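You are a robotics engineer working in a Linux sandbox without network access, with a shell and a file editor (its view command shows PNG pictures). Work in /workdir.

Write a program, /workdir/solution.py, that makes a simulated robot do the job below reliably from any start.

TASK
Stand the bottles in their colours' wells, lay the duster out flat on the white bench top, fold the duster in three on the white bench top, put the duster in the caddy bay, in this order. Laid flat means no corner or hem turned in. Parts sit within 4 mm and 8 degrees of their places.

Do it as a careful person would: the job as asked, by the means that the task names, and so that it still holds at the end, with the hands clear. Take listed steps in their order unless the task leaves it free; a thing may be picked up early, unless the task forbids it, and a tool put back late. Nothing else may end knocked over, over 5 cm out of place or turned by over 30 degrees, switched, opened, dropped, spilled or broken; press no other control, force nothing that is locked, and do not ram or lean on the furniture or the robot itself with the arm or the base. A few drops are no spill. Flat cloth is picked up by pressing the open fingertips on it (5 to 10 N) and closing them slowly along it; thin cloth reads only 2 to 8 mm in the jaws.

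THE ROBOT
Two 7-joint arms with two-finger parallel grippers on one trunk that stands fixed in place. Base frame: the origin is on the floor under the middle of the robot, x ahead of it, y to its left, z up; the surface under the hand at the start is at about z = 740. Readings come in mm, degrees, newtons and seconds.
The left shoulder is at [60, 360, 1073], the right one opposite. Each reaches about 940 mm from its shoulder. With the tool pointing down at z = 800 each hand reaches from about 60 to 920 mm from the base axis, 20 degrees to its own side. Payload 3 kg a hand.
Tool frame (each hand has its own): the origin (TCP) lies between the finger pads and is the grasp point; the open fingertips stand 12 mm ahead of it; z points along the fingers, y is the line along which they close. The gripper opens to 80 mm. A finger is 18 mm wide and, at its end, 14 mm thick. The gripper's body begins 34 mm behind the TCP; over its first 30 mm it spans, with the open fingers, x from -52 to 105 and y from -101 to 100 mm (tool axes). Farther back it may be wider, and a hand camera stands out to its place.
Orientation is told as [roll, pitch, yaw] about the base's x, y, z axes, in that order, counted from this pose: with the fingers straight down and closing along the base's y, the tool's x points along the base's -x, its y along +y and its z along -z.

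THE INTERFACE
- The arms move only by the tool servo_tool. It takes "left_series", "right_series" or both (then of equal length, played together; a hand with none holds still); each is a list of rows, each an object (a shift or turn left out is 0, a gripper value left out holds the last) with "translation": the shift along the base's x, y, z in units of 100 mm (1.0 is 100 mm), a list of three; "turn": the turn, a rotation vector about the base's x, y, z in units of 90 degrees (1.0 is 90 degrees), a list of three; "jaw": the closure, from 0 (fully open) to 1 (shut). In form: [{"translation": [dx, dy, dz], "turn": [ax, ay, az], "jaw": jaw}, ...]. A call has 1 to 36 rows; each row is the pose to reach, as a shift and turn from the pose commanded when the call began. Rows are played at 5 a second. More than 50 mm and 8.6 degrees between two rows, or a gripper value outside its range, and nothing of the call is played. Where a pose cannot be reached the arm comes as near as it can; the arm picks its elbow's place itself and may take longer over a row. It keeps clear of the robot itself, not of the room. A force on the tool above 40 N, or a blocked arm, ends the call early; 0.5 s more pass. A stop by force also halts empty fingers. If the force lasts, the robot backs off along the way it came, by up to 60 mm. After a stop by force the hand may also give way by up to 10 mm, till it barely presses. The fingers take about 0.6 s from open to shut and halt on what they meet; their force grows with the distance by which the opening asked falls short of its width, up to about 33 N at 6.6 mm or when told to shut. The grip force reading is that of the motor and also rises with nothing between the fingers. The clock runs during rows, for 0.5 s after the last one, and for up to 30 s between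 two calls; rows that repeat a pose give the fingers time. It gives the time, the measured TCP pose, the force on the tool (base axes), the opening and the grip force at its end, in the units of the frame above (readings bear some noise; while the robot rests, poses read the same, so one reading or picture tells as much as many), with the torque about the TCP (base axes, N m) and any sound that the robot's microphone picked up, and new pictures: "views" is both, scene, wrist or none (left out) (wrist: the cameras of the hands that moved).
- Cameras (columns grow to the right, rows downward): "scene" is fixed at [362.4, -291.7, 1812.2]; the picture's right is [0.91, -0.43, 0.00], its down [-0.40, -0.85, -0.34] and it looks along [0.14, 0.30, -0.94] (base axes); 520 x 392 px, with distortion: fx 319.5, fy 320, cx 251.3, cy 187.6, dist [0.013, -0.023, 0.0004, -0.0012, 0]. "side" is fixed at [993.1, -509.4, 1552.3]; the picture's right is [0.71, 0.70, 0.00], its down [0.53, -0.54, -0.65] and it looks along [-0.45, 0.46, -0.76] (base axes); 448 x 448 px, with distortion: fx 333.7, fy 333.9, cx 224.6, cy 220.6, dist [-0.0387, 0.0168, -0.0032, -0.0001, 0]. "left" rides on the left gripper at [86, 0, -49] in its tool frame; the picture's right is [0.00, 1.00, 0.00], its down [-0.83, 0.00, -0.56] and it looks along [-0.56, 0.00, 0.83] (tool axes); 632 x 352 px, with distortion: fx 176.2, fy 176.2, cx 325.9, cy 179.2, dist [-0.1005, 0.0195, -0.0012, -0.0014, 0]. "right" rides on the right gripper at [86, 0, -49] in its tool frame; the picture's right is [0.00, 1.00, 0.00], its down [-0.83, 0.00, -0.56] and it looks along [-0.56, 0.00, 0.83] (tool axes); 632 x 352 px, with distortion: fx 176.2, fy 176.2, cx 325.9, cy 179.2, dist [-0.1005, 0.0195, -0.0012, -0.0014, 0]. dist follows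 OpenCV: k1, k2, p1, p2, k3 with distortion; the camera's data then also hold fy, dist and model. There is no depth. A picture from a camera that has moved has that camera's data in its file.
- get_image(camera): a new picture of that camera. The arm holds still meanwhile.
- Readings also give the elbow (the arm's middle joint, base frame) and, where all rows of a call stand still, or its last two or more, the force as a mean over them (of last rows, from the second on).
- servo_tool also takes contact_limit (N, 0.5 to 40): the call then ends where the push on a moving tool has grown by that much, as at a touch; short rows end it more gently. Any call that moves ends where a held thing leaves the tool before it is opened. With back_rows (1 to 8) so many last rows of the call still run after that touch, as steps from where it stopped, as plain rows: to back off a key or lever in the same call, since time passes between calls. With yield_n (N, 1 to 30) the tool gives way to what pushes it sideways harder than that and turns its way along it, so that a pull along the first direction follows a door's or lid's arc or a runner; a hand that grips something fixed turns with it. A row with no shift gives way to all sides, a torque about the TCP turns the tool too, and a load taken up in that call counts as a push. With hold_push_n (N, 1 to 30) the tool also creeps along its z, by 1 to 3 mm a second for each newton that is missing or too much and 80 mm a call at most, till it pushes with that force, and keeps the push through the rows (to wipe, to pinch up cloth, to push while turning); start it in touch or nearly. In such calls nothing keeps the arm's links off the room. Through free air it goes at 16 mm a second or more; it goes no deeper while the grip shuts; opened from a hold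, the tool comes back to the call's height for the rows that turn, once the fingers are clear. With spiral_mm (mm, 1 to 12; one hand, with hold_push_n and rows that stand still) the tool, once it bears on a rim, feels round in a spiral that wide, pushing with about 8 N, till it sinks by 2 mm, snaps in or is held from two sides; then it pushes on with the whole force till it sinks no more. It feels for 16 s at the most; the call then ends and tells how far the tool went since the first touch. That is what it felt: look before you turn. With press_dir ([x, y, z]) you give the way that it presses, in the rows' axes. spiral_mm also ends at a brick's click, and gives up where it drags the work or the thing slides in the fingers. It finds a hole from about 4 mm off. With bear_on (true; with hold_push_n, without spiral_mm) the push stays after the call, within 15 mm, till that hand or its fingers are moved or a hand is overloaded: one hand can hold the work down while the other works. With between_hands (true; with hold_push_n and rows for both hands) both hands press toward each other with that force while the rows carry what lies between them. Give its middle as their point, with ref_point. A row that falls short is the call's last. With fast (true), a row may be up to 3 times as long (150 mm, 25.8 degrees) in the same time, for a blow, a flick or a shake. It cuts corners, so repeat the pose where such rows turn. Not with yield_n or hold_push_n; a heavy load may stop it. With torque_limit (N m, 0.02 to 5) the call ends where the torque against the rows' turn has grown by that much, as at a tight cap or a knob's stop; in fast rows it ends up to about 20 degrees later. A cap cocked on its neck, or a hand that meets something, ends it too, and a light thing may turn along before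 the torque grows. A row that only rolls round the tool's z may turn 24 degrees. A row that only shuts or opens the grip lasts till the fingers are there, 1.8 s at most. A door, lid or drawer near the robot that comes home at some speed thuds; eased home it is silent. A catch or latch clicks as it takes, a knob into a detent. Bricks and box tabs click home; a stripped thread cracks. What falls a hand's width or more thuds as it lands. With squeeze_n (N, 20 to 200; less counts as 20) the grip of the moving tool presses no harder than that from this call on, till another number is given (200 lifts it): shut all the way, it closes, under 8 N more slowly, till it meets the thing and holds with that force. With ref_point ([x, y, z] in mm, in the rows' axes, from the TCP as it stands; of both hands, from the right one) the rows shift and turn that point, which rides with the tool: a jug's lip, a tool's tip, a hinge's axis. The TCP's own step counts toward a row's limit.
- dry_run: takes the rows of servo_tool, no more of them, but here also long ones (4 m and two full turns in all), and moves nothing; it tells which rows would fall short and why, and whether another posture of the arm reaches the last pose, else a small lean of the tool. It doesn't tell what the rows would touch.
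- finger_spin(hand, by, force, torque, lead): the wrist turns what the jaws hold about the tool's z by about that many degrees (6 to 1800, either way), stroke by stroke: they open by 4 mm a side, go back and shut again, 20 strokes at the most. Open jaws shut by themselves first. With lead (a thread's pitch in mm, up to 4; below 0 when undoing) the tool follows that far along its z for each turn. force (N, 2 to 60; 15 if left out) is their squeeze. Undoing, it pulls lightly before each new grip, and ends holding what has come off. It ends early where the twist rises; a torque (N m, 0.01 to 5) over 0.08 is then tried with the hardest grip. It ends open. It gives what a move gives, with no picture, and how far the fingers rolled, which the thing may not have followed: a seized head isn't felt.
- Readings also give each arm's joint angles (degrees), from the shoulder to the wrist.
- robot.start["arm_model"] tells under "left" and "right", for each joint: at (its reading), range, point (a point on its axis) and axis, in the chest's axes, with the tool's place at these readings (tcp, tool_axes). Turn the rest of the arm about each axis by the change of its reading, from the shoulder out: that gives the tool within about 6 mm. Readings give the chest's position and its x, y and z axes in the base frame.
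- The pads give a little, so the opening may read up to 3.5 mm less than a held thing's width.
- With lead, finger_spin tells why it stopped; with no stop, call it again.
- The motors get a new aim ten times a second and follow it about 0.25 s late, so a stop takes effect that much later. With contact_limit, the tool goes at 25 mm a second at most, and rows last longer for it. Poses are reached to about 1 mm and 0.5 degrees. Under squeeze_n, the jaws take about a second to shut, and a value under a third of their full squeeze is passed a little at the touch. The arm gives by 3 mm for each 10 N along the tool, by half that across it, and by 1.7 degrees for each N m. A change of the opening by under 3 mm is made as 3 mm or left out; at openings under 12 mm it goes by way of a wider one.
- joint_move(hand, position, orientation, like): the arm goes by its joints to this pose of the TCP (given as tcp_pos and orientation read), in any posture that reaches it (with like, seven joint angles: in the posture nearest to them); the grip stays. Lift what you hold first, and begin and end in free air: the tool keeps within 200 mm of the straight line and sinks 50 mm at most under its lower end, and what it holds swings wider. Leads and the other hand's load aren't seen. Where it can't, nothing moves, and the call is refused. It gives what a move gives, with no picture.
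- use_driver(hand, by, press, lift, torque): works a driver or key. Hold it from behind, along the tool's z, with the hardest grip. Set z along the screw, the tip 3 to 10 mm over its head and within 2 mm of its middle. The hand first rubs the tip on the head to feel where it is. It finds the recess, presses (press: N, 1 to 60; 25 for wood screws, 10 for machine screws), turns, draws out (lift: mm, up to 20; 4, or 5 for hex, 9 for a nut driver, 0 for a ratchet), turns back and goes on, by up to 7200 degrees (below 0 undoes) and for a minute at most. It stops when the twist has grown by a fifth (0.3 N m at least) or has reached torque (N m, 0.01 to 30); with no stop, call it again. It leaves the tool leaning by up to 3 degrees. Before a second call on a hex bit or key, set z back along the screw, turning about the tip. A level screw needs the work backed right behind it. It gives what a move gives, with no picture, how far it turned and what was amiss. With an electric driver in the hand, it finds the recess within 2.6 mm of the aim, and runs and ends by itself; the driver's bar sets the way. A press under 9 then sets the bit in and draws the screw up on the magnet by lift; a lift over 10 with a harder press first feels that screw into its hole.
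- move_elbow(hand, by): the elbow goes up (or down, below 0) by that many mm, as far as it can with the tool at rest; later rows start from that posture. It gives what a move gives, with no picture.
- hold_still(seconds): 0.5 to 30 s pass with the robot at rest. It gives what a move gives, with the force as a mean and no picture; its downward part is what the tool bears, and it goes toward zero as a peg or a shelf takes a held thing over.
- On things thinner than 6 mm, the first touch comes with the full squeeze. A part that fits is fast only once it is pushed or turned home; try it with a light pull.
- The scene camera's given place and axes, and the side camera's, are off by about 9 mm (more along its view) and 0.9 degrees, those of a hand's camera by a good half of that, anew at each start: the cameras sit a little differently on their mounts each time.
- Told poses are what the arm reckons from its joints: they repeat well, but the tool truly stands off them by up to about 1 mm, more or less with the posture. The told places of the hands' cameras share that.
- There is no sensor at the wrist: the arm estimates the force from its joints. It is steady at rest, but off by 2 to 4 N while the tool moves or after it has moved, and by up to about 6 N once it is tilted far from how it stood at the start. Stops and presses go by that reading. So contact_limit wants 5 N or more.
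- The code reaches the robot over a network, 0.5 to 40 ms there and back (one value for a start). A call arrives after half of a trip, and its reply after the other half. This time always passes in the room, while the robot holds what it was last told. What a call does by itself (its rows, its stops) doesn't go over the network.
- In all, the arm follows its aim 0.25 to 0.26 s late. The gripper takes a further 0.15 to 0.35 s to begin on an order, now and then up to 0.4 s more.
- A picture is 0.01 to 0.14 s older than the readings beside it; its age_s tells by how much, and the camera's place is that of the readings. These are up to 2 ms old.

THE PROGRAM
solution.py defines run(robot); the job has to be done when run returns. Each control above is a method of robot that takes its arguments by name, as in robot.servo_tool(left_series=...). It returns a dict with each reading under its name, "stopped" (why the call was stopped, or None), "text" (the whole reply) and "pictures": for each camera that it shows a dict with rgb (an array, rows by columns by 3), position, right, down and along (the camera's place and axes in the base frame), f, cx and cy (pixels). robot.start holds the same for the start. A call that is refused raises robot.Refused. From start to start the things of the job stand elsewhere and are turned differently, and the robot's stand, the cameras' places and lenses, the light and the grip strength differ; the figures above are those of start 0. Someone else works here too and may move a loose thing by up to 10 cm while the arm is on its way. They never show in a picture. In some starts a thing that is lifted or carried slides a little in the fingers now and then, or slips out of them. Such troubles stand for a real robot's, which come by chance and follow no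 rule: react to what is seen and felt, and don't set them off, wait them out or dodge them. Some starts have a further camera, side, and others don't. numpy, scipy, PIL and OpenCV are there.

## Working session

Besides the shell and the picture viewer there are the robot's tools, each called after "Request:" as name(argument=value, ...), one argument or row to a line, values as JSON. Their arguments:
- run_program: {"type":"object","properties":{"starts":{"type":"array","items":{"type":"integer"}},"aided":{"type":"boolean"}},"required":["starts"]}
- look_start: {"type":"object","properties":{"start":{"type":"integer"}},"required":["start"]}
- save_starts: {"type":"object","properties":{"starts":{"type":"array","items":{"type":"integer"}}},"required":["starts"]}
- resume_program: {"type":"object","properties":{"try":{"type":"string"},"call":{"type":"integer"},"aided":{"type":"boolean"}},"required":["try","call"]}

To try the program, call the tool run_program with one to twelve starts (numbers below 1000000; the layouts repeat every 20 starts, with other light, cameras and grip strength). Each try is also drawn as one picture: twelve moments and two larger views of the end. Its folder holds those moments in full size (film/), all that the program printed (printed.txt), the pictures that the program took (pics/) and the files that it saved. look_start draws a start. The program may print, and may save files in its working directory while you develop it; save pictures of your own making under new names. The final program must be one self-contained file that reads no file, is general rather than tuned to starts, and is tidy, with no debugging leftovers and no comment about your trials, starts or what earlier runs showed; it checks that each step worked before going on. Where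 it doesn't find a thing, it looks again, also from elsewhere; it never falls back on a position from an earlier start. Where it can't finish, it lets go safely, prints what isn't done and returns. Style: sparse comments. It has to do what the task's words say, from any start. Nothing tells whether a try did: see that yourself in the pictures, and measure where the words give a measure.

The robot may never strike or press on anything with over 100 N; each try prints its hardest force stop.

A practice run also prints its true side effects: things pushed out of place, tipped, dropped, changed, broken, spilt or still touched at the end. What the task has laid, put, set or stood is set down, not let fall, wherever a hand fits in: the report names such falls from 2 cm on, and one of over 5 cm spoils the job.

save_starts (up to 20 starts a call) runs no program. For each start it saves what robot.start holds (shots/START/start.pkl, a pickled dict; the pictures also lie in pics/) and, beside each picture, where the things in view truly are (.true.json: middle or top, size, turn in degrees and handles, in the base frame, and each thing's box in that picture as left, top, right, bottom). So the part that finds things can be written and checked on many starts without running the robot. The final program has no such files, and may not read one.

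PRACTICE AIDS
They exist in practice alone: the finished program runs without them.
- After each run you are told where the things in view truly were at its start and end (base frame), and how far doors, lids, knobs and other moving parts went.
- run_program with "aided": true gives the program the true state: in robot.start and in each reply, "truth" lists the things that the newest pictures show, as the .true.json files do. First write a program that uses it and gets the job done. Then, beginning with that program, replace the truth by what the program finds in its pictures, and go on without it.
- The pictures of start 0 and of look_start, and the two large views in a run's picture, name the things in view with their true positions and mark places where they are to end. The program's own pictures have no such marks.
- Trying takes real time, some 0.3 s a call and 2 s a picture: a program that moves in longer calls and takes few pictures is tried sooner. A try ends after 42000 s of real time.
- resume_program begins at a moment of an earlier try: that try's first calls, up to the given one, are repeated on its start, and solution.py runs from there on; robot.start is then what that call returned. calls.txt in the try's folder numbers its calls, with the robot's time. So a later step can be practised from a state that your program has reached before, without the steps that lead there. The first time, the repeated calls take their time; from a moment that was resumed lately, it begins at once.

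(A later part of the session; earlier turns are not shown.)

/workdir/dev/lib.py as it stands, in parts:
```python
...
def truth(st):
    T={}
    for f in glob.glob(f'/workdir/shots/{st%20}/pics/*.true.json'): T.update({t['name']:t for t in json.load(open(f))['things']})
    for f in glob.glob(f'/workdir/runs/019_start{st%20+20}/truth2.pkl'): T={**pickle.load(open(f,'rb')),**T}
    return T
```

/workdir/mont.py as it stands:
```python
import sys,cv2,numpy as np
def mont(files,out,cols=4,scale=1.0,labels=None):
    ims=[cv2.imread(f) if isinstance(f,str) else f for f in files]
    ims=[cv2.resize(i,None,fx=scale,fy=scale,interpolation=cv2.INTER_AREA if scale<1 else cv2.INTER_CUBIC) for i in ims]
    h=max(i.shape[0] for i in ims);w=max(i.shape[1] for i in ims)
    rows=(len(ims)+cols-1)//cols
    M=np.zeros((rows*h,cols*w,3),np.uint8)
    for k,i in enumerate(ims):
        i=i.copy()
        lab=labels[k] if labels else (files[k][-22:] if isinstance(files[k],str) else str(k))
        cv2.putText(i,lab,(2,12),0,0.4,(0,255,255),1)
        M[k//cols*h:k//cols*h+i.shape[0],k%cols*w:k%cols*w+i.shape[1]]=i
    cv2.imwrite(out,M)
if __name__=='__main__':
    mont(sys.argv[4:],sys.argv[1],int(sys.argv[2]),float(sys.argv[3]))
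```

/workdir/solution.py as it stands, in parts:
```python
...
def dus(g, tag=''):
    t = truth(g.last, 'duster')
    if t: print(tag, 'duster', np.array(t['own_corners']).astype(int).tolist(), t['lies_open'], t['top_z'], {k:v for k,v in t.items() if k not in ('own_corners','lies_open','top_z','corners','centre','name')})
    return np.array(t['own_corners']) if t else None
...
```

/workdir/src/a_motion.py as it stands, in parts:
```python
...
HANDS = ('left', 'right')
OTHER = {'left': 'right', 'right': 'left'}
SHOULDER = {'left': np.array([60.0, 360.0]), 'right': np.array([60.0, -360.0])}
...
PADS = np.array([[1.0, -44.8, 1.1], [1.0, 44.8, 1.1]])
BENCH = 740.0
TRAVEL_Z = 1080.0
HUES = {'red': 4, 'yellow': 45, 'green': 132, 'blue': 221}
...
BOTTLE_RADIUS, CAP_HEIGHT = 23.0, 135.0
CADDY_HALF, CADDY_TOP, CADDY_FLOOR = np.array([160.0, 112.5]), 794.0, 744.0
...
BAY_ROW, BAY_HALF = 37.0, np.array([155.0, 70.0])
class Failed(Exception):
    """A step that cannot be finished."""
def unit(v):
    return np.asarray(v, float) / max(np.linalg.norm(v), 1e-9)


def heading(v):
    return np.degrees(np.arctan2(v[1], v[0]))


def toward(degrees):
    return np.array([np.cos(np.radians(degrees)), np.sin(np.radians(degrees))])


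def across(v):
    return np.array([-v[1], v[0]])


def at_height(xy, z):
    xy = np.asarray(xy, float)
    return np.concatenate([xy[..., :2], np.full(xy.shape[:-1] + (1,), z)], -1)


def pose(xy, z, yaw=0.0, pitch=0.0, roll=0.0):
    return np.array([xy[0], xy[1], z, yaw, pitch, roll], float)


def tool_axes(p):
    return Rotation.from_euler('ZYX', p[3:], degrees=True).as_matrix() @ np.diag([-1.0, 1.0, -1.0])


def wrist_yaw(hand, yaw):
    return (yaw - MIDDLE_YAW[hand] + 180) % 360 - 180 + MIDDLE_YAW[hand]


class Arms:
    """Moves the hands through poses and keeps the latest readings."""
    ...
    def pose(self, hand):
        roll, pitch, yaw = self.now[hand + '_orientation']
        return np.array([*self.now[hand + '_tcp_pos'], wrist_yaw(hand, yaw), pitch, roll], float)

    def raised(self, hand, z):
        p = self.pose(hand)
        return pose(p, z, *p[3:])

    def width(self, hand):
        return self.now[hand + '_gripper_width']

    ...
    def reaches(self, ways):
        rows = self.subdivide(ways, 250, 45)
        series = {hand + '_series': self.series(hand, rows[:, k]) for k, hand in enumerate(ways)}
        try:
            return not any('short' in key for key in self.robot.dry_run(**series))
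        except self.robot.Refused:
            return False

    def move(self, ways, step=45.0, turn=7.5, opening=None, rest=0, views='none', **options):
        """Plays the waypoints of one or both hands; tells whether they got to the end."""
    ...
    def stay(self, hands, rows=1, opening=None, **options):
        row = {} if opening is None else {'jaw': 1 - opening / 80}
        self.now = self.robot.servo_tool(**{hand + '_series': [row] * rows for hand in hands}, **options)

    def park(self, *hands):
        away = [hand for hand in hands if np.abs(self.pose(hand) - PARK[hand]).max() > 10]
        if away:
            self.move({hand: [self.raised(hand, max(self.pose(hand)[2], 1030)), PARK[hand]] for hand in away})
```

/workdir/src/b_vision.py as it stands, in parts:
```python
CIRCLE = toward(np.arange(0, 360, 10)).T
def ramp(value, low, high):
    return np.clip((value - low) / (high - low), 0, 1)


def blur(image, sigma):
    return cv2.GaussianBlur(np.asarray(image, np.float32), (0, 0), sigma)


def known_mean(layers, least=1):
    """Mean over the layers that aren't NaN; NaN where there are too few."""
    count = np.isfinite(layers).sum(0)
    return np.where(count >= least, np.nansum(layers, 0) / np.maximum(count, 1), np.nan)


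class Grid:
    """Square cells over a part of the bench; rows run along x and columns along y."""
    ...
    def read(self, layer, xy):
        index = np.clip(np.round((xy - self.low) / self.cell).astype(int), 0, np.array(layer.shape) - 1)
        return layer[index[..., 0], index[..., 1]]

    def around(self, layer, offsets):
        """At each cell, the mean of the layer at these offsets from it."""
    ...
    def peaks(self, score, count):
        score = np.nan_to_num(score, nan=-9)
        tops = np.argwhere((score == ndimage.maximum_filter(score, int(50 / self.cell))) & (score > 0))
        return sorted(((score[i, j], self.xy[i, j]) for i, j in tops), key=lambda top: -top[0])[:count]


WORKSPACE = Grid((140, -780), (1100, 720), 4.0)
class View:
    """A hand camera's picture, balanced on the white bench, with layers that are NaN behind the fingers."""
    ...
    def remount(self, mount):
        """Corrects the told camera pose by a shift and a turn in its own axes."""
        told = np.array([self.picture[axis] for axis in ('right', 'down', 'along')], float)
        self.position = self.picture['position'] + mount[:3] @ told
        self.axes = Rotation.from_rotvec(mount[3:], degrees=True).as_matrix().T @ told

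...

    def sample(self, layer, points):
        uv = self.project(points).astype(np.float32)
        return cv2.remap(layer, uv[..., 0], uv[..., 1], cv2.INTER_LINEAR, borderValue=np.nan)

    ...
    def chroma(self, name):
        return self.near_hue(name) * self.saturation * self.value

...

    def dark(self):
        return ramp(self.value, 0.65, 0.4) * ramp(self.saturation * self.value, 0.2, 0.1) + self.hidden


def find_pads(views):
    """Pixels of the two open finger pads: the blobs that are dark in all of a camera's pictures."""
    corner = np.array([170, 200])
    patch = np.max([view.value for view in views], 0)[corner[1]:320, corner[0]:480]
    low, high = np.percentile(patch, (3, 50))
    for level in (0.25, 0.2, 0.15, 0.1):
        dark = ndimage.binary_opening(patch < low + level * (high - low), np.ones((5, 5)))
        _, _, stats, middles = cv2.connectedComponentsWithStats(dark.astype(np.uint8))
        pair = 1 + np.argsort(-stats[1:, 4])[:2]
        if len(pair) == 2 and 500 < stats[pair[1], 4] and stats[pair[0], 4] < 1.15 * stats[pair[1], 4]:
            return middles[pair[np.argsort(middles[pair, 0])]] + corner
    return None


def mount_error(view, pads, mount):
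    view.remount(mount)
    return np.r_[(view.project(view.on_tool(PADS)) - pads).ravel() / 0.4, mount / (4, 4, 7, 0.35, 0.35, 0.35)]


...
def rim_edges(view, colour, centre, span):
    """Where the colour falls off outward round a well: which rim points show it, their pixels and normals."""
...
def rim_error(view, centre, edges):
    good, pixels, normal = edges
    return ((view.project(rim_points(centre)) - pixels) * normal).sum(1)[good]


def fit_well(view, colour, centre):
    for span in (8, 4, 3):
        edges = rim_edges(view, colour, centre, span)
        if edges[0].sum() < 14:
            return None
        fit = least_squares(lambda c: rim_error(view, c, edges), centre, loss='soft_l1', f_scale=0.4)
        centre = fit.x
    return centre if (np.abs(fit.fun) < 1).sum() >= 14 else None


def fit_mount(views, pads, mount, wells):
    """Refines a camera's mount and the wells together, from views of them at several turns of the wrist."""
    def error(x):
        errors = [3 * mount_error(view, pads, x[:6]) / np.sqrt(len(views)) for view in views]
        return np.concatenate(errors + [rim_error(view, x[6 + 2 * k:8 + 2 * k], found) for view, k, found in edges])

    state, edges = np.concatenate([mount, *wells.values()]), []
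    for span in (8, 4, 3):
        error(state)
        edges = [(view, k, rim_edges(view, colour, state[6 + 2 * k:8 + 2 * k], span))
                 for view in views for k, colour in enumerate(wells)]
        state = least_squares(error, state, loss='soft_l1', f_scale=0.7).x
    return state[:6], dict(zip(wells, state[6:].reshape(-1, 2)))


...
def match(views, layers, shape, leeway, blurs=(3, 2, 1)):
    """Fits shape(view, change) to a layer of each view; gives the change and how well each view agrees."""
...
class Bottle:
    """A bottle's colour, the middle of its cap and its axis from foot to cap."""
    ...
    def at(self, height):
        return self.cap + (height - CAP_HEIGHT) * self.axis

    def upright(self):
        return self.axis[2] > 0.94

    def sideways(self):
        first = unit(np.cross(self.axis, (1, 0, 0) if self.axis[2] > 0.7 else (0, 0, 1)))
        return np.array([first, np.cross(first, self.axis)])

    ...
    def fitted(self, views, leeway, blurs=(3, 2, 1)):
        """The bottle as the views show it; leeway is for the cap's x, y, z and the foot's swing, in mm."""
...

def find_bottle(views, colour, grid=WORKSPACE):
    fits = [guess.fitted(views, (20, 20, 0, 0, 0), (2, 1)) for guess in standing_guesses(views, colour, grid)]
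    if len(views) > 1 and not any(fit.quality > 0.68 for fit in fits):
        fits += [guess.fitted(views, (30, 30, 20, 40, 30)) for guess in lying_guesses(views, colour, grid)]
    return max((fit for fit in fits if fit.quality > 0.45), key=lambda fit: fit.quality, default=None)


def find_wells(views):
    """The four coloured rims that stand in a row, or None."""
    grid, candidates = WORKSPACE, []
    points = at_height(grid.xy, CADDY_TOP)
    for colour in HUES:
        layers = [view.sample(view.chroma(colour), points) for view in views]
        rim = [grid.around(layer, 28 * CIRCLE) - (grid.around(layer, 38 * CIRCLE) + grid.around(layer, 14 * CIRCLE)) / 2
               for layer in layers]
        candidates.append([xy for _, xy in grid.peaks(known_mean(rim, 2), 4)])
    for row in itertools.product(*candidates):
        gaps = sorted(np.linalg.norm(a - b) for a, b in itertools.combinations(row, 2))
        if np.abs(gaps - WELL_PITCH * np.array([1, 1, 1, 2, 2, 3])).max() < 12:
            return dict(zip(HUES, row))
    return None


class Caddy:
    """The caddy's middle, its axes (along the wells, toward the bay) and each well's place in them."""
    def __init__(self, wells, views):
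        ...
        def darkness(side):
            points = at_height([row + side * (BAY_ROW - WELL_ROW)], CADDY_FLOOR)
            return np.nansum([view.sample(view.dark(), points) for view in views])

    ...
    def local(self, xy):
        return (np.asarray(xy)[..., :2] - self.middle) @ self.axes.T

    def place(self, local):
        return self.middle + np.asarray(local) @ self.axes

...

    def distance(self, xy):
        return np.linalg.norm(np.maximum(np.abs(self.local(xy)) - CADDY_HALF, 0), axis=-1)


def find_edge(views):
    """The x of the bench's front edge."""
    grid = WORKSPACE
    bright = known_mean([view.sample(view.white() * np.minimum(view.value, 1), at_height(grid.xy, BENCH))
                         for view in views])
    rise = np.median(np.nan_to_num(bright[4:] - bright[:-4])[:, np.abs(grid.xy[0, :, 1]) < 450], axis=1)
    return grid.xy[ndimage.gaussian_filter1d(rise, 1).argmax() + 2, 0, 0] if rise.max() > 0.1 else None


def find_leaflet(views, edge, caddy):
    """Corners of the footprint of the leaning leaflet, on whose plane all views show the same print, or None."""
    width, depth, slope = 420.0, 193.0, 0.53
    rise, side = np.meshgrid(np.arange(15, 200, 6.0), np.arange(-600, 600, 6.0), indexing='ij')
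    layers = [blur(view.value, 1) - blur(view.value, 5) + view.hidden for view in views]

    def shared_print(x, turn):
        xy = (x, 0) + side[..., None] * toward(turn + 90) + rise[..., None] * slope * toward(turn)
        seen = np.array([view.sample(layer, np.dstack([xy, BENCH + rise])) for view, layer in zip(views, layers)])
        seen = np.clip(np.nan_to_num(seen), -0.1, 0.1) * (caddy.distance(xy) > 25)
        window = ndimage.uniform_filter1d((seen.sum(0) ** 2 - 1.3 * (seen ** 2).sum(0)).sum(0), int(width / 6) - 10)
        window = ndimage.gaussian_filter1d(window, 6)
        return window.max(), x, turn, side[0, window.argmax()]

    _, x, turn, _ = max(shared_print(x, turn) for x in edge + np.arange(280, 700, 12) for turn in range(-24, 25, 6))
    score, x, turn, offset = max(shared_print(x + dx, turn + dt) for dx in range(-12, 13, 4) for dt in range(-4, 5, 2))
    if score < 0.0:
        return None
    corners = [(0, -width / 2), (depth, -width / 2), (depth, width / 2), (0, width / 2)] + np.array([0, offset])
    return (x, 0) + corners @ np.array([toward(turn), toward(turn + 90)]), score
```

```bash
cd /workdir && python - <<'EOF'
p='src/b_vision.py'; s=open(p).read()
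s=s.replace("    if score < 0.0:\n","    if score < 0.25:\n").replace("toward(turn + 90)]), score\n","toward(turn + 90)])\n")
s=s.replace('''        return np.linalg.norm(np.maximum(np.abs(self.local(xy)) - CADDY_HALF, 0), axis=-1)
''','''        return np.linalg.norm(np.maximum(np.abs(self.local(xy)) - CADDY_HALF, 0), axis=-1)

    def follow(self, views, edge):
        """Finds the caddy anew by its dark outline on the bench; tells whether it did."""
        def turned(swing):
            return Rotation.from_euler('z', swing / CADDY_HALF[0]).apply(at_height(self.axes, 0))[:, :2]

        def shape(_, change):
            xy = middle + change[:2] + outline @ turned(change[2])
            return [(np.vstack([at_height(xy, BENCH), at_height(xy, CADDY_TOP)]), 1)]

        grid = WORKSPACE
        layers = [np.where(view.ground()[..., 0] > edge + 8, view.dark(), np.nan) for view in views]
        dark = known_mean([view.sample(layer, at_height(grid.xy, BENCH + 35)) for view, layer in zip(views, layers)])
        border = CIRCLE / np.abs(CIRCLE).max(1, keepdims=True)
        inner, outer = (grid.around(np.nan_to_num(dark, nan=0.3), border * (CADDY_HALF + d) @ self.axes) for d in (-20, 20))
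        outline = np.sign(CIRCLE + 1e-6) * (CADDY_HALF - 12) + 12 * CIRCLE
        for _, middle in grid.peaks(blur(inner - outer, 3), 1):
            change, agreement = match(views, layers, shape, (50, 50, 50), (6, 3, 1))
            if agreement and max(agreement) > 0.55:
                self.middle, self.axes = middle + change[:2], turned(change[2])
                return True
        return False
''')
s=s.replace('''        return ramp(self.value, 0.65, 0.4) * ramp(self.saturation * self.value, 0.2, 0.1) + self.hidden
''','''        return np.where(self.saturation * self.value < 0.12, ramp(self.value, 0.75, 0.35) + self.hidden, np.nan)
''')
s=s.replace('''    def sample(self, layer, points):''','''    def ground(self):
        """The point of the bench's plane that each pixel looks at."""
        p = self.picture
        pixels = np.indices(self.value.shape, np.float32)[::-1].reshape(2, -1).T.reshape(-1, 1, 2)
        lens = np.array([[p['f'], 0, p['cx']], [0, p['fy'], p['cy']], [0, 0, 1]])
        flat = cv2.undistortPoints(pixels, lens, np.array(p['dist'], float))
        rays = at_height(flat.reshape(*self.value.shape, 2), 1) @ self.axes
        return self.position + rays * (BENCH - self.position[2]) / np.minimum(rays[..., 2:], -0.05)

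    def sample(self, layer, points):''')
open(p,'w').write(s)
EOF
cat > src/c_cloth.py <<'EOF'


def cloth_mask(views, grid, caddy, z=BENCH + 4):
    """The largest red patch on the bench or in the bay on which the views agree."""
    layers = np.array([view.sample(view.colour('red'), at_height(grid.xy, z)) for view in views])
    seen = np.isfinite(layers).any(0)
    red = seen & (np.nan_to_num(layers, nan=1).min(0) > 0.5)
    red &= (caddy.distance(grid.xy) > 30) | (caddy.local(grid.xy)[..., 1] > BAY_ROW - BAY_HALF[1])
    labels, count = ndimage.label(ndimage.binary_opening(red))
    sizes = np.bincount(labels.ravel())[1:] * grid.cell ** 2
    if not count or sizes.max() < 3500:
        return np.zeros_like(red)
    return ndimage.binary_fill_holes(labels == 1 + sizes.argmax())
EOF
cat > src/d_bench.py <<'EOF'


class Bench:
    """What has been seen of the bench and the things on it, and the ways between them."""

    SURVEY = (((400, 400, 15), (420, -400, 15)), ((470, 170, 20), (470, -130, 20)),
              ((560, 150, -5), (560, -150, -5)), ((640, 330, 25), (620, -330, 25)))

    def __init__(self, arms):
        self.arms = arms
        self.mounts = {hand: np.zeros(6) for hand in HANDS}
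        self.edge = self.caddy = self.leaflet = self.cloth = None
        self.bottles = {}

    def view(self, hand):
        picture = self.arms.now.get('pictures', {}).get(hand)
        if picture is None:
            picture = self.arms.robot.get_image(camera=hand)['pictures'][hand]
        return View(picture, self.arms.pose(hand), self.arms.width(hand), self.mounts[hand])

    def look(self, ways, **options):
        self.arms.move(ways, rest=2, views='wrist', **options)
        return [self.view(hand) for hand in ways]

    def sweep(self, shift=0):
        arms = self.arms
        arms.move({hand: arms.raised(hand, TRAVEL_Z) for hand in HANDS})
        return [view for stations in self.SURVEY for view in self.look(
            {hand: pose((x + shift, y), TRAVEL_Z, 0, pitch) for hand, (x, y, pitch) in zip(HANDS, stations)}, opening=80)]

    def explore(self):
        """Calibrates the hand cameras on their finger pads and on the wells, and finds everything."""
        for shift in (0, 60, -50):
            views, pads = self.sweep(shift), {}
            for k, hand in enumerate(HANDS):
                pads[hand] = find_pads(views[k::2])
                if pads[hand] is not None:
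                    self.mounts[hand] = least_squares(lambda m: mount_error(views[k], pads[hand], m), np.zeros(6)).x
                views[k::2] = [View(view.picture, view.hand_pose, 80, self.mounts[hand]) for view in views[k::2]]
            wells, self.edge = find_wells(views[1::2]), find_edge(views)
            if not any(found is None for found in (wells, self.edge, *pads.values())):
                break
        else:
            raise Failed('the caddy or the edge of the bench was not found')
        row = np.mean(list(wells.values()), 0)
        close = [self.look({'right': pose(row + offset, 910, yaw, pitch)})[0]
                 for offset, yaw, pitch in (((0, 40), 75, 10), ((0, -40), -75, 10), ((50, 0), 0, 25))]
        self.mounts['right'], wells = fit_mount(close, pads['right'], self.mounts['right'], wells)
        self.caddy = Caddy(wells, views[1::2])
        self.take_stock(views)

    def take_stock(self, views):
        self.leaflet = find_leaflet(views, self.edge, self.caddy)
        self.bottles = {colour: find_bottle(views, colour) for colour in HUES}
        self.cloth = cloth_mask(views, WORKSPACE, self.caddy, BENCH + 10)
        if self.bottles['red']:
            self.cloth &= self.bottles['red'].distance(WORKSPACE.xy) > 8

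    def survey(self, shift=0):
        views = self.sweep(shift)
        self.caddy.follow(views[1::2], self.edge)
        self.take_stock(views)

    def clearance(self, lift=0, without=None):
        """For each cell, how far it is from whatever stands higher than lift, and from the bench's edge."""
        grid = WORKSPACE
        blocked = self.cloth.astype(np.uint8) * (lift < 60)
        if self.leaflet is not None:
            beside = unit(self.leaflet[3] - self.leaflet[0]) * np.array([[-25], [-130], [130], [25]])
            cv2.fillConvexPoly(blocked, ((self.leaflet + beside - grid.low) / grid.cell)[:, ::-1].astype(np.int32), 1)
        distances = [grid.xy[..., 0] - self.edge, grid.cell * (
            ndimage.distance_transform_edt(blocked == 0) - ndimage.distance_transform_edt(blocked))]
        if lift < 60:
            distances.append(self.caddy.distance(grid.xy))
        if lift < 165:
            distances += [bottle.distance(grid.xy) for bottle in self.bottles.values() if bottle and bottle.colour != without]
        return np.min(distances, 0)

    def free_spot(self, near, room, hands, without=None, reach=740):
        grid = WORKSPACE
        cost = np.linalg.norm(grid.xy - near, axis=-1) + 20 * np.maximum(room - self.clearance(0, without), 0)
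        for hand in hands:
            radius = np.linalg.norm(grid.xy - SHOULDER[hand], axis=-1)
            cost[(radius < 320) | (radius > reach)] = np.inf
        return grid.xy.reshape(-1, 2)[cost.argmin()]

    def route(self, hand, start, goal, clearance):
        """Waypoints of a short way on which a carried bottle touches nothing, or None."""
        grid = WORKSPACE
        nodes = grid.xy[::10, ::10].reshape(-1, 2)
        radius = np.linalg.norm(nodes - SHOULDER[hand], axis=1)
        nodes = np.vstack([start, goal, nodes[(radius > 300) & (radius < 770) & (grid.read(clearance, nodes) > 32)]])
        lengths = np.linalg.norm(nodes[:, None] - nodes, axis=-1)
        first, second = np.nonzero(lengths < 260)
        room = grid.read(clearance, np.linspace(nodes[first], nodes[second], 30))
        costs = np.zeros_like(lengths)
        costs[first, second] = 15 + lengths[first, second] * (1 + (np.maximum(55 - room, 0) / 8) ** 3).mean(0)
        came_from = dijkstra(costs, indices=1, return_predecessors=True)[1]
        chain = [0]
        while came_from[chain[-1]] >= 0:
            chain.append(came_from[chain[-1]])
        way = nodes[chain]
        trace = np.linspace(way[:-1], way[1:], 60)
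        needed = np.minimum(31, grid.read(clearance, start) - 5 + 0.2 * np.linalg.norm(trace - start, axis=-1))
        return way if len(way) > 1 and (grid.read(clearance, trace) >= needed).all() else None
EOF
python - <<'EOF'
p='/workdir/src/b_vision.py'; s=open(p).read()
s=s.replace('''    def sideways(self):''','''    def distance(self, xy):
        return np.min([np.linalg.norm(xy - self.at(h)[:2], axis=-1) for h in range(10, 150, 22)], 0) - BOTTLE_RADIUS

    def sideways(self):''')
open(p,'w').write(s)
EOF
cat > src/e_bottles.py <<'EOF'


class Retry(Exception):
    """A move did not go as planned: let go, look again and start the step anew."""


class BottleWork:
    """Takes the bottles by their caps and stands them in their wells."""

    HOVER_Z = BENCH + 185

    def __init__(self, arms, bench):
        self.arms, self.bench = arms, bench

    def seated(self, colour):
        bottle = self.bench.bottles[colour]
        return bool(bottle and bottle.upright() and bottle.at(0)[2] < CADDY_FLOOR + 12
                    and np.linalg.norm(bottle.at(40)[:2] - self.bench.caddy.well(colour)) < 14)

    def run(self):
        bench, tries = self.bench, dict.fromkeys(HUES, 0)
        while True:
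            waiting = [colour for colour in HUES if not self.seated(colour) and tries[colour] < 9]
            seen = [bench.bottles[colour] for colour in waiting if bench.bottles[colour]]
            if not waiting:
                return
            if not seen:
                tries[waiting[0]] += 3
                bench.survey(60 if tries[waiting[0]] % 2 else -50)
                continue
            bottle = min(seen, key=lambda b: np.linalg.norm(b.cap[:2] - SHOULDER['right']))
            tries[bottle.colour] += 1
            try:
                self.advance(bottle)
            except Retry:
                self.let_go()
                bench.survey()

    def advance(self, bottle):
        """Brings a bottle one step on: onto its foot, within the right hand's reach, or into its well."""
        arms, bench, colour = self.arms, self.bench, bottle.colour
        if not bottle.upright():
            return self.stand_up(bottle)
        well, yaw = bench.caddy.well(colour), self.free_yaw(bottle)
        if np.linalg.norm(bottle.cap[:2] - SHOULDER['right']) < 765:
            arms.park('left')
            for pitch in (0, 8, 16):
                over_well = [pose(well, z, 0, pitch) for z in (self.HOVER_Z + 25, CADDY_FLOOR + CAP_HEIGHT)]
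                if arms.reaches({'right': self.approach('right', bottle, yaw, pitch) + over_well}):
                    if self.pick('right', bottle, yaw, pitch):
                        self.insert(colour)
                    return
        spot = bench.free_spot(bottle.cap[:2], 75, HANDS, colour, reach=700)
        for hand in sorted(HANDS, key=lambda h: np.linalg.norm(bottle.cap[:2] - SHOULDER[h])):
            arms.park(OTHER[hand])
            for pitch in (0, -12, 12, -24, 24, -36):
                ends = [pose(xy, bottle.cap[2], yaw, pitch) for xy in (bottle.cap, spot)]
                if arms.reaches({hand: self.approach(hand, bottle, yaw, pitch) + ends}):
                    if self.pick(hand, bottle, yaw, pitch):
                        self.carry(hand, colour, spot, yaw)
                        self.set_down(hand, self.in_hand(hand, colour), at_height(spot, BENCH))
                    return
        raise Retry

    def free_yaw(self, bottle):
        def room(yaw):
            fingers = bottle.cap[:2] + np.outer((-45, 45), toward(yaw + 90))
            return min([20] + [other.distance(fingers).min() for other in self.bench.bottles.values()
                               if other and other is not bottle])
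        return max((0, 30, -30, 60, -60), key=room)

    def approach(self, hand, bottle, yaw, pitch):
        """Waypoints to a place over the bottle; long ways lead past the leaflet on the robot's side."""
        here, goal = self.arms.pose(hand), pose(bottle.cap, self.HOVER_Z, yaw, pitch)
        way = [self.arms.raised(hand, max(here[2], self.HOVER_Z))]
        if abs(goal[1] - here[1]) > 250:
            x = min(goal[0], self.bench.edge + 380)
            way.append(pose((x, goal[1] - 30 * np.sign(goal[1] - here[1])), self.HOVER_Z + 15, yaw, pitch))
        return way + [goal]

    def pick(self, hand, bottle, yaw, pitch):
        """Grips the cap; tells whether it did, or found that the bottle stands elsewhere by now."""
        arms, bench, colour = self.arms, self.bench, bottle.colour
        views = bench.look({hand: self.approach(hand, bottle, yaw, pitch)}, opening=64)
        self.track(views)
        seen = bench.bottles[colour].fitted(views, (20, 20, 0, 0, 0))
        if seen.quality < 0.5:
            raise Retry
        bench.bottles[colour] = seen
        if np.linalg.norm(seen.cap - bottle.cap) > 12:
            return False
        arms.move({hand: pose(seen.cap, seen.cap[2] + 38, yaw, pitch)})
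        grip = pose(seen.cap, seen.cap[2], yaw, pitch)
        if not arms.move({hand: grip}, step=5, contact_limit=8, rest=1, views='wrist'):
            raise Retry
        seen = seen.fitted([bench.view(hand)], (20, 20, 0, 0, 0))
        if seen.quality < 0.5 or np.linalg.norm(seen.cap - grip[:3]) > 12:
            raise Retry
        if np.linalg.norm(seen.cap - arms.pose(hand)[:3]) > 1.5:
            arms.move({hand: pose(seen.cap, seen.cap[2], yaw, pitch)}, step=5)
        arms.stay([hand], opening=0, squeeze_n=200)
        if not 20 < arms.width(hand) < 32:
            raise Retry
        return True

    def track(self, views):
        """Looks for the standing bottles that these views should show and don't."""
        for colour, bottle in self.bench.bottles.items():
            if bottle and bottle.upright() and not self.seated(colour):
                if bottle.fitted(views, (3, 3, 0, 0, 0), (1,)).quality < 0.5:
                    found = find_bottle(views, colour, Grid(bottle.cap[:2] - 150, bottle.cap[:2] + 150, 3.0))
                    if found and found.quality > 0.7:
                        self.bench.bottles[colour] = found

    def shift(self, hand, way, **options):
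        if not self.arms.move({hand: way}, **options) or self.arms.width(hand) < 18:
            raise Retry

    def carry(self, hand, colour, goal, yaw):
        """Carries the held bottle as low as what is in the way allows, and takes a picture there."""
        here = self.arms.pose(hand)
        for lift in (13, 70, 178):
            way = self.bench.route(hand, here[:2], goal, self.bench.clearance(lift, colour))
            if way is not None:
                break
        else:
            way = [here, goal]
        z = BENCH + CAP_HEIGHT + lift
        poses = [pose(here, z, *here[3:])] + [pose(xy, z, yaw, here[4]) for xy in way[1:]]
        self.shift(hand, poses, step=[20] + [32] * (len(way) - 1), rest=2, views='wrist')

    def in_hand(self, hand, colour):
        held = Bottle(colour, self.arms.pose(hand)[:3]).fitted([self.bench.view(hand)], (3, 3, 8, 3, 3))
        if held.quality < 0.5:
            raise Retry
        return held

    def standing_pose(self, hand, held, foot):
        """The hand's pose in which the bottle that it holds stands upright on that foot."""
        here = self.arms.pose(hand)
        righting = Rotation.align_vectors([(0, 0, 1)], [held.axis])[0]
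        yaw, pitch, roll = (righting * Rotation.from_euler('ZYX', here[3:], degrees=True)).as_euler('ZYX', degrees=True)
        return np.r_[foot + righting.apply(here[:3] - held.at(0)), wrist_yaw(hand, yaw), pitch, roll]

    def set_down(self, hand, held, foot):
        goal = self.standing_pose(hand, held, foot)
        self.shift(hand, goal + 5 * UP, step=20)
        self.arms.move({hand: goal - 5 * UP}, step=1.5, contact_limit=5)
        self.release(hand)
        self.bench.bottles[held.colour] = Bottle(held.colour, foot + (0, 0, CAP_HEIGHT))

    def release(self, hand):
        arms = self.arms
        arms.stay([hand], opening=min(max(arms.width(hand) + 22, 54), 80))
        here = arms.pose(hand)
        back = here - np.r_[45 * tool_axes(here)[:, 2], 0, 0, 0]
        arms.move({hand: [back, pose(back, max(back[2], self.HOVER_Z + 10), *here[3:])]}, step=25)

    def let_go(self):
        """Lowers whatever is held till it bears, and takes the hands off it."""
        arms = self.arms
        for hand in HANDS:
            if 8 < arms.width(hand) < 52:
                arms.move({hand: arms.raised(hand, BENCH + 22)}, step=3, contact_limit=5)
            if arms.pose(hand)[2] < TRAVEL_Z - 20:
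                self.release(hand)

    def insert(self, colour):
        arms, bench, caddy, hand = self.arms, self.bench, self.bench.caddy, 'right'
        beside = caddy.place((caddy.wells[colour][0], CADDY_HALF[1] + 55))
        if caddy.distance(arms.pose(hand)[:2]) > 70:
            self.carry(hand, colour, bench.free_spot(beside, 50, [hand], colour), 0)
        for attempt in range(4):
            self.carry(hand, colour, caddy.place(caddy.wells[colour] + (0, 85)), 0)
            view = bench.view(hand)
            well = fit_well(view, colour, caddy.well(colour))
            if well is None:
                caddy.follow([view], bench.edge)
                continue
            caddy.middle = caddy.middle + well - caddy.well(colour)
            goal = self.standing_pose(hand, self.in_hand(hand, colour), at_height(well, CADDY_FLOOR))
            depth = CADDY_TOP - CADDY_FLOOR
            self.shift(hand, [goal + (depth + 14) * UP, goal + (depth + 7) * UP], step=25, rest=1)
            arms.move({hand: [goal + rise * UP for rise in (depth + 3, depth - 8, 5, -5)]},
                      step=(4, 2, 5, 1.5), contact_limit=7)
            if arms.width(hand) < 18:
                raise Retry
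            if arms.pose(hand)[2] < goal[2] + 8:
                self.release(hand)
                views = bench.look({hand: arms.raised(hand, self.HOVER_Z + 15)})
                standing = Bottle(colour, at_height(well, CADDY_FLOOR + CAP_HEIGHT))
                bench.bottles[colour] = standing.fitted(views, (3, 3, 0, 0, 0))
                if bench.bottles[colour].quality < 0.35:
                    raise Retry
                return
            self.shift(hand, goal + (depth + 16) * UP, step=15)
        spot = bench.free_spot(beside, 75, [hand], colour)
        self.carry(hand, colour, spot, 0)
        self.set_down(hand, self.in_hand(hand, colour), at_height(spot, BENCH))
        raise Retry

    def stand_up(self, bottle):
        raise Failed('lying bottle')
EOF
sed -i 's/^BENCH = 740.0/UP = np.array([0.0, 0.0, 1.0, 0.0, 0.0, 0.0])\nBENCH = 740.0/' src/a_motion.py
cat > src/debug.py <<'EOF'


import time, pickle, traceback, sys
np.set_printoptions(precision=1, suppress=True, linewidth=190)
LOG = open('log.txt', 'w')
def log(*a): print(*a, file=LOG, flush=True)
def fmt(x):
    if isinstance(x, Bottle): return f'<{x.colour} {x.cap} ax{(x.axis*57.3)[:2]} q={x.quality:.2f}>'
    if isinstance(x, np.ndarray): return str(x).replace('\n', '') if x.size < 40 else f'arr{x.shape}'
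    if isinstance(x, (list, tuple)): return '[' + ','.join(fmt(y) for y in x[:9]) + ']'
    if isinstance(x, dict): return '{' + ','.join(f'{k}:{fmt(v)}' for k, v in x.items()) + '}'
    if isinstance(x, (float, np.floating)): return f'{x:.2f}'
    if isinstance(x, View): return 'V%s' % getattr(x, 'n', '')
    if hasattr(x, 'dbg'): return x.dbg()
    return str(x)[:40]
DEPTH = [0]; G = {}
def trace(cls, name, pre=True):
    f = getattr(cls, name) if cls else globals()[name]
    def w(*a, **k):
        args = fmt(a[1:] if cls else a)
        if pre: log('  ' * DEPTH[0] + f'{name}{args}')
        DEPTH[0] += 1
        try: r = f(*a, **k)
        except (Retry, Failed) as e:
            if not hasattr(e, 'seen'):
                e.seen = 1; tb = traceback.extract_tb(e.__traceback__)[-1]; m = f'!! {type(e).__name__} {e} in {tb.name}:{tb.lineno} call {G["n"]}'; log(m); print(m)
            raise
        finally: DEPTH[0] -= 1
        if r is not None or not pre: log('  ' * DEPTH[0] + f'{name}{"" if pre else args} -> {fmt(r)}')
        return r
    if cls: setattr(cls, name, w)
    else: globals()[name] = w
class Spy:
    def __init__(s, robot): s.r = robot; s.start = robot.start; s.Refused = robot.Refused; G['n'] = G.get('n0', 0); G['spy'] = s; s.T = {}
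    def __getattr__(s, name):
        def call(**k):
            r = getattr(s.r, name)(**k); G['n'] += 1
            if name == 'dry_run': log('  ' * DEPTH[0] + f'#{G["n"]} dry', {a: str(b)[:200] for a, b in r.items() if 'short' in a}); return r
            t = '  ' * DEPTH[0] + f'#{G["n"]} t={r.get("time")} '
            for h in HANDS:
                if h + '_series' in k: t += f'{h[0]}{len(k[h+"_series"])} {np.array(r[h+"_tcp_pos"])}{np.array(r[h+"_orientation"])[::-1].round()} F{np.array(r[h+"_contact_force"]).round()} w={r[h+"_gripper_width"]} g={r[h+"_finger_force"]} '
            extra = {a: str(b)[:150] for a, b in r.items() if a not in s.start and a not in ('text', 'stopped', 'truth', 'pictures') and 'mean' not in a}
            log(t, (r['stopped'] or '')[:110], extra or '')
            if r['stopped'] and 'left the tool' in r['stopped']: print(t.strip(), 'SLIP')
            if r.get('pictures'):
                for th in r.get('truth', []):
                    key = th.get('own_corners') or [th.get('centre'), th.get('tilt')]
                    if s.T.get(th['name'], (None,))[0] != key and 'centre' in th: log('  ' * DEPTH[0] + '   TRUE', th['name'], th['centre'], th.get('tilt', ''), th.get('own_corners', ''), th.get('lies_open', ''), th.get('top_z', ''))
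                    s.T[th['name']] = (key, th)
            return r
        return call
_view = Bench.view
def view(self, hand):
    v = _view(self, hand); v.n = f'{G["n"]}{hand[0]}'
    pickle.dump(({**v.picture, 'rgb': cv2.imencode('.png', v.picture['rgb'][..., ::-1])[1]}, v.hand_pose, self.arms.width(hand), self.mounts[hand], {k: t[1] for k, t in G['spy'].T.items()}), open(f'v{G["n"]:03d}{hand[0]}.pkl', 'wb'))
    return v
Bench.view = view
def save_state(bench, name='state.pkl'):
    pickle.dump(dict(mounts=bench.mounts, edge=bench.edge, leaflet=bench.leaflet, caddy=bench.caddy.__dict__, n=G['n']), open(name, 'wb'))
for n in ('advance', 'pick', 'carry', 'in_hand', 'set_down', 'insert', 'stand_up', 'let_go'): trace(BottleWork, n)
for n in ('survey', 'route', 'free_spot'): trace(Bench, n)
for n in ('fit_well', 'find_bottle', 'find_leaflet', 'find_edge', 'fit_mount'): trace(None, n, False)
trace(Caddy, 'follow')
EOF
cat > src/run_bottles.py <<'EOF'
trace(Bottle, 'fitted', False)
def run(robot):
    t0 = time.time()
    arms = Arms(Spy(robot)); bench = Bench(arms)
    try:
        bench.explore(); save_state(bench)
        work = BottleWork(arms, bench); work.run()
        arms.park(*HANDS); save_state(bench)
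        print('seated', [work.seated(c) for c in HUES], 'calls', G['n'], 'real', round(time.time() - t0))
    except Failed as e: print('failed', e)
EOF
cat > build.sh <<'EOF'
#!/bin/bash
cd /workdir; cat src/[a-z]_*.py > solution.py
for f in "$@"; do cat src/$f.py >> solution.py; done
python -m pyflakes solution.py 2>/dev/null | head; python -c "import ast;ast.parse(open('solution.py').read())"; wc -l solution.py
EOF
chmod +x build.sh; ./build.sh debug run_bottles
cat > dev/t5.py <<'EOF'
from lib import *
for st in range(20,30):
    run=f'019_start{st}'; T=truth(st); R,pads,mr=views(run,'right')
    w=find_wells(R[1:4]); m,w2=fit_mount([R[4],R[5],R[7]],pads,mr,w); cad=Caddy(w2,R[1:4]); c=np.array(T['caddy']['centre'][:2]); o=[]; t0=time.time()
    for v in R: v.remount(m)
    for V in (R[1:4],R[4:5],R[6:7]):
        ok=cad.follow(V,c[0]-207); o.append(np.r_[ok,cad.middle-c,heading(cad.axes[0])])
    print(st,*o,time.time()-t0)
EOF
cd dev; python t5.py
```

```text
929 solution.py
20 [ 1.   -1.99 -3.79 -0.39] [ 0.   -1.99 -3.79 -0.39] [ 0.   -1.99 -3.79 -0.39] 0.48387670516967773
21 [ 1.    1.63 -3.7  -0.21] [ 0.    1.63 -3.7  -0.21] [ 0.    1.63 -3.7  -0.21] 0.5551025867462158
22 [ 1.    1.51 -2.04 -0.09] [ 0.    1.51 -2.04 -0.09] [ 0.    1.51 -2.04 -0.09] 0.539794921875
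23 [ 1.    1.65 -2.18 -0.32] [ 0.    1.65 -2.18 -0.32] [ 0.    1.65 -2.18 -0.32] 0.58016037940979
24 [ 1.    0.89 -0.41  0.19] [ 0.    0.89 -0.41  0.19] [ 1.    1.04 -1.35 -0.43] 0.43047642707824707
25 [ 1.   -0.08 -2.55 -0.16] [ 0.   -0.08 -2.55 -0.16] [ 0.   -0.08 -2.55 -0.16] 0.46383237838745117
26 [ 1.    1.91 -2.96 -0.05] [ 0.    1.91 -2.96 -0.05] [ 0.    1.91 -2.96 -0.05] 0.47399401664733887
27 [ 1.    2.02 -4.66 -0.37] [ 0.    2.02 -4.66 -0.37] [ 0.    2.02 -4.66 -0.37] 0.5176949501037598
28 [ 1.    3.44 -1.06 -0.03] [ 0.    3.44 -1.06 -0.03] [ 1.    1.48 -0.94 -0.39] 0.4487907886505127
29 [ 1.   -0.16 -0.97 -0.19] [ 0.   -0.16 -0.97 -0.19] [ 1.    0.99 -2.03 -0.73] 0.42911386489868164
```

```bash
cd /workdir/dev; python - <<'EOF'
from lib import *
ims=[]
for st in (20,24,27):
    R,pads,mr=views(f'019_start{st}','right')
    for v in (R[2],R[4],R[6]): ims.append(cv2.applyColorMap((v.value*200).clip(0,255).astype(np.uint8)//20*20,cv2.COLORMAP_JET))
    print(R[4].value[150,270:430:4])
mont(ims,'/workdir/v/a.png',3,1)
EOF
```

```text
[0.73 0.7  0.64 0.55 0.51 0.45 0.35 0.27 0.14 0.15 0.13 0.13 0.12 0.13 0.19 0.23 0.24 0.24 0.23 0.18 0.1  0.03 0.09 0.09 0.5  0.51 0.53 0.5  0.52 0.53 0.55 0.59 0.58 0.59 0.59 0.58 0.58
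 0.6  0.58 0.58]
[0.7  0.66 0.58 0.5  0.48 0.31 0.2  0.09 0.11 0.11 0.09 0.12 0.16 0.2  0.23 0.25 0.23 0.21 0.12 0.05 0.11 0.2  0.49 0.51 0.51 0.51 0.52 0.52 0.54 0.55 0.56 0.57 0.57 0.58 0.57 0.58 0.59
 0.58 0.6  0.57]
[0.6  0.55 0.47 0.4  0.32 0.2  0.16 0.17 0.15 0.14 0.15 0.17 0.19 0.23 0.27 0.26 0.24 0.2  0.14 0.09 0.12 0.49 0.54 0.53 0.55 0.56 0.55 0.55 0.58 0.56 0.59 0.59 0.6  0.6  0.61 0.62 0.6
 0.6  0.59 0.59]
```

View /workdir/v/a.png

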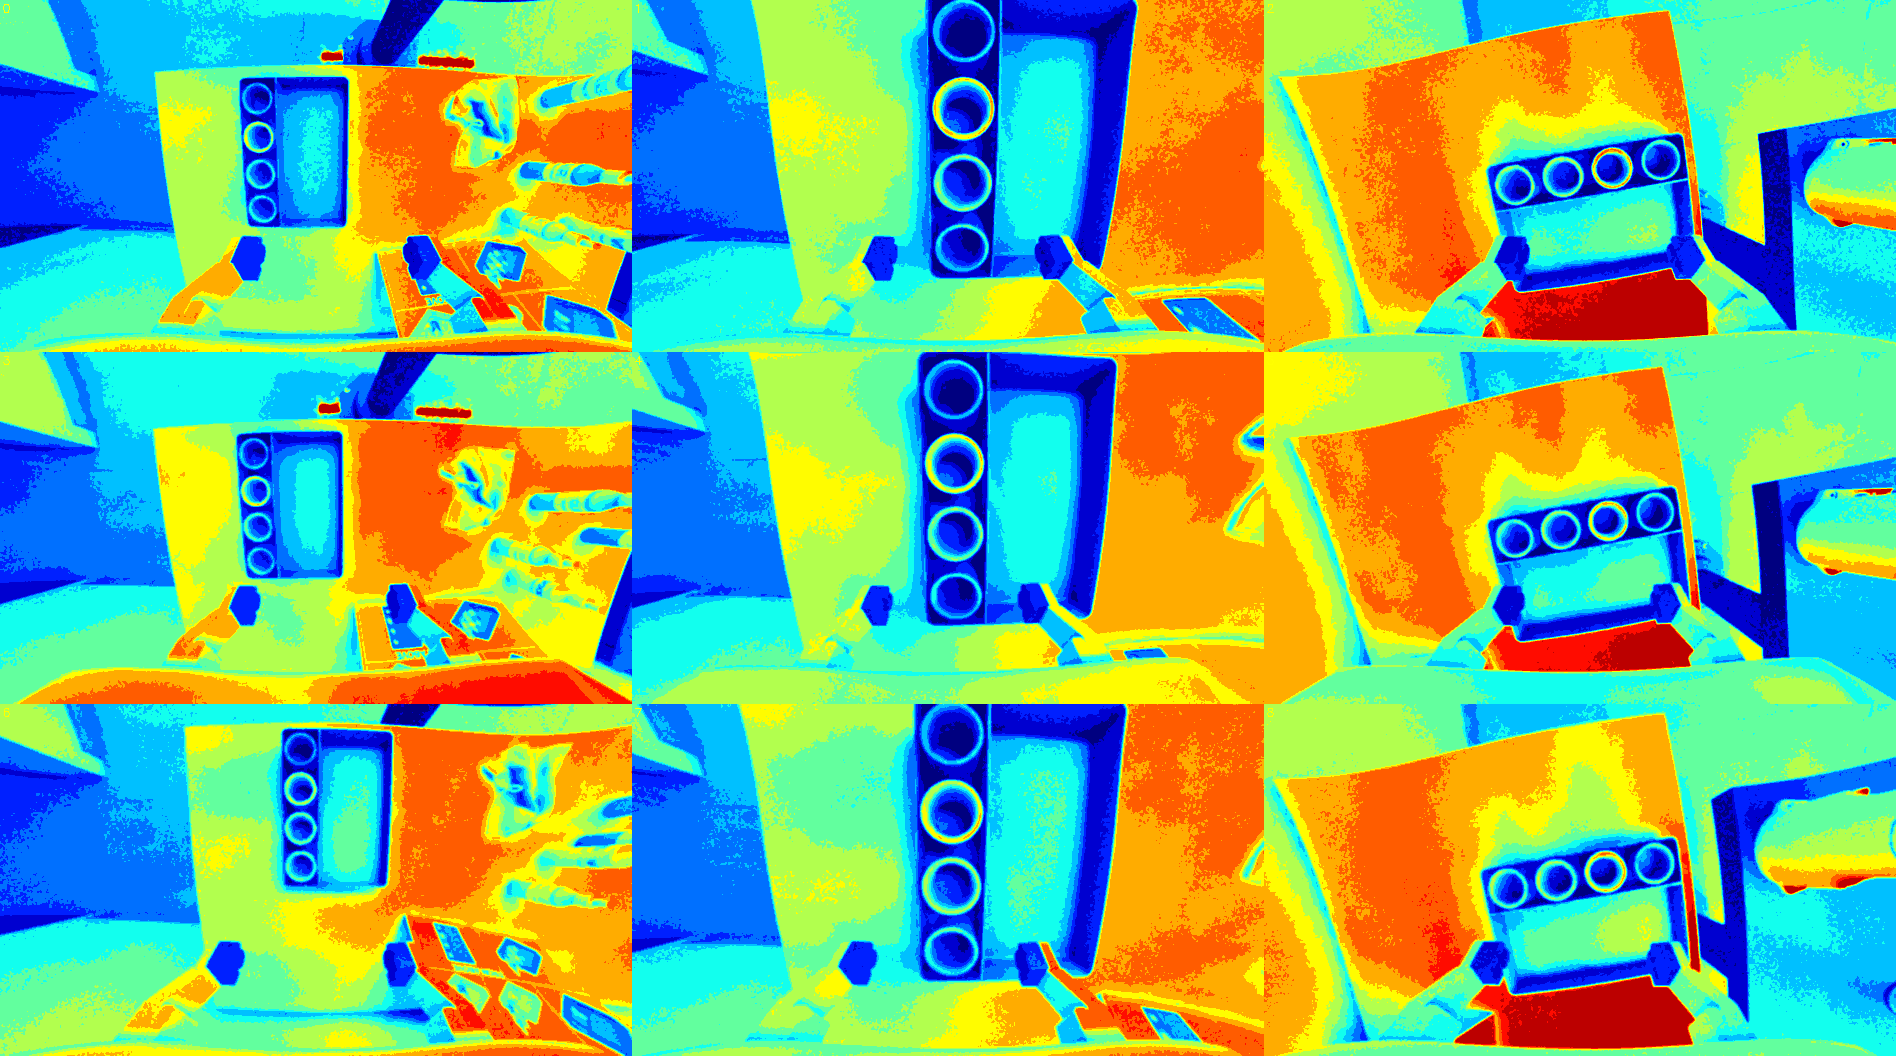

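```bash
cd /workdir && python - <<'EOF'
p='src/b_vision.py'; s=open(p).read()
def cut(s,a,b,new=''):
    i=s.index(a); j=s.index(b,i); return s[:i]+new+s[j:]
s=cut(s,'    def ground(self):','    def sample(self')
s=cut(s,'\n    def dark(self):','\n\ndef find_pads')
s=cut(s,'def fit_well(','def fit_mount','''def fit_well(views, colour, centre):
    def error(xy):
        return np.concatenate([rim_error(view, xy, found) for view, found in zip(views, edges)])

    for span in (7, 4, 3):
        edges = [rim_edges(view, colour, centre, span) for view in views]
        if len(error(centre)) < 14:
            return None
        centre = least_squares(error, centre, loss='cauchy', f_scale=0.5).x
    return centre if (np.abs(error(centre)) < 0.8).sum() >= 14 else None


''')
s=cut(s,'def find_wells(','    for row in itertools','''def rim_score(views, colour, grid):
    layers = [view.sample(view.chroma(colour), at_height(grid.xy, CADDY_TOP)) for view in views]
    rings = [sum(weight * grid.around(layer, radius * CIRCLE) for radius, weight in ((14, -0.3), (28, 1), (38, -0.7)))
             for layer in layers]
    return np.nan_to_num(known_mean(rings, min(2, len(views))))


def find_wells(views):
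    """The four coloured rims that stand in a row, or None."""
    candidates = [[xy for _, xy in WORKSPACE.peaks(rim_score(views, colour, WORKSPACE), 4)] for colour in HUES]
''')
s=s.replace("return np.nansum([view.sample(view.dark(), points) for view in views])","return -np.nanmean([view.sample(view.value + view.hidden, points) for view in views])")
s=s.replace("points = at_height([row + side * (BAY_ROW - WELL_ROW)], CADDY_FLOOR)","points = at_height([row + side * (CADDY_HALF[1] - WELL_ROW - 6)], CADDY_TOP - 15)")
s=cut(s,'    def follow(self','def find_edge','''    def follow(self, views):
        """Finds the caddy anew by the rims of its wells; tells whether it did."""
        grid = Grid(self.middle - 330, self.middle + 330, 3.0)
        scores = {colour: rim_score(views, colour, grid) for colour in HUES}

        def best_place(turn):
            axes = self.axes @ (toward(turn), toward(turn + 90))
            total = sum(grid.read(scores[colour], grid.xy + self.wells[colour] @ axes) for colour in HUES)
            return total.max(), grid.xy.reshape(-1, 2)[total.argmax()], axes

        _, middle, axes = max((best_place(turn) for turn in range(-30, 31, 2)), key=lambda place: place[0])
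        rims = [(local, fit_well(views, colour, middle + local @ axes)) for colour, local in self.wells.items()]
        rims = [rim for rim in rims if rim[1] is not None]
        if len(rims) < 2:
            return False
        local, seen = np.array(rims).swapaxes(0, 1)
        along = unit(np.polyfit(local[:, 0], seen, 1)[0])
        self.axes = np.array([along, across(along) * np.sign(across(along) @ axes[1])])
        self.middle = (seen - local @ self.axes).mean(0)
        return True


''')
open(p,'w').write(s)
p='src/d_bench.py'; s=open(p).read()
s=s.replace("follow(views[1::2], self.edge)","follow(views[1::2])"); open(p,'w').write(s)
p='src/e_bottles.py'; s=open(p).read()
s=s.replace("fit_well(view, colour","fit_well([view], colour").replace("caddy.follow([view], bench.edge)","caddy.follow([view])"); open(p,'w').write(s)
EOF
sed -i 's/cad.follow(V,c\[0\]-207)/cad.follow(V)/' dev/t5.py; ./build.sh debug run_bottles; cd dev; python t5.py
```

```text
919 solution.py
20 [ 1.   -1.67 -2.59 -0.34] [ 1.    0.36 -0.34 -0.26] [ 1.    2.14  0.27 -0.22] 0.9165010452270508
21 [ 1.   -0.48 -0.25  0.01] [ 1.   -0.04 -0.44 -0.01] [ 1.    0.43 -0.09 -0.04] 0.9522922039031982
22 [ 1.   -0.68  0.95  0.11] [ 1.   -0.04  0.15  0.05] [1.   0.29 0.98 0.06] 0.9216790199279785
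23 [ 1.   -0.94 -0.27  0.02] [ 1.   -0.63 -0.18 -0.02] [ 1.   -0.27 -0.06 -0.07] 0.9516494274139404
24 [1.   1.04 0.75 0.07] [ 1.   -0.62 -0.01  0.26] [1.   0.04 0.23 0.2 ] 0.8885223865509033
25 [ 1.   -0.69 -0.32 -0.06] [ 1.   -0.42 -0.66 -0.04] [ 1.   -0.52  0.1  -0.06] 0.8566360473632812
26 [ 1.   -0.   -0.2  -0.06] [ 1.   -0.3  -0.41 -0.05] [ 1.    0.17  0.22 -0.1 ] 0.9510893821716309
27 [ 1.   -0.81 -0.74 -0.31] [ 1.    1.29 -0.37 -0.42] [ 1.    1.27 -0.52 -0.32] 1.0151102542877197
28 [1.   1.01 0.35 0.08] [ 1.    0.31 -0.13  0.1 ] [1.   0.75 0.56 0.02] 0.9354889392852783
29 [ 1.   -1.78 -0.73 -0.01] [ 1.   -0.52 -0.32 -0.16] [ 1.    0.1  -0.77 -0.11] 0.876331090927124
```

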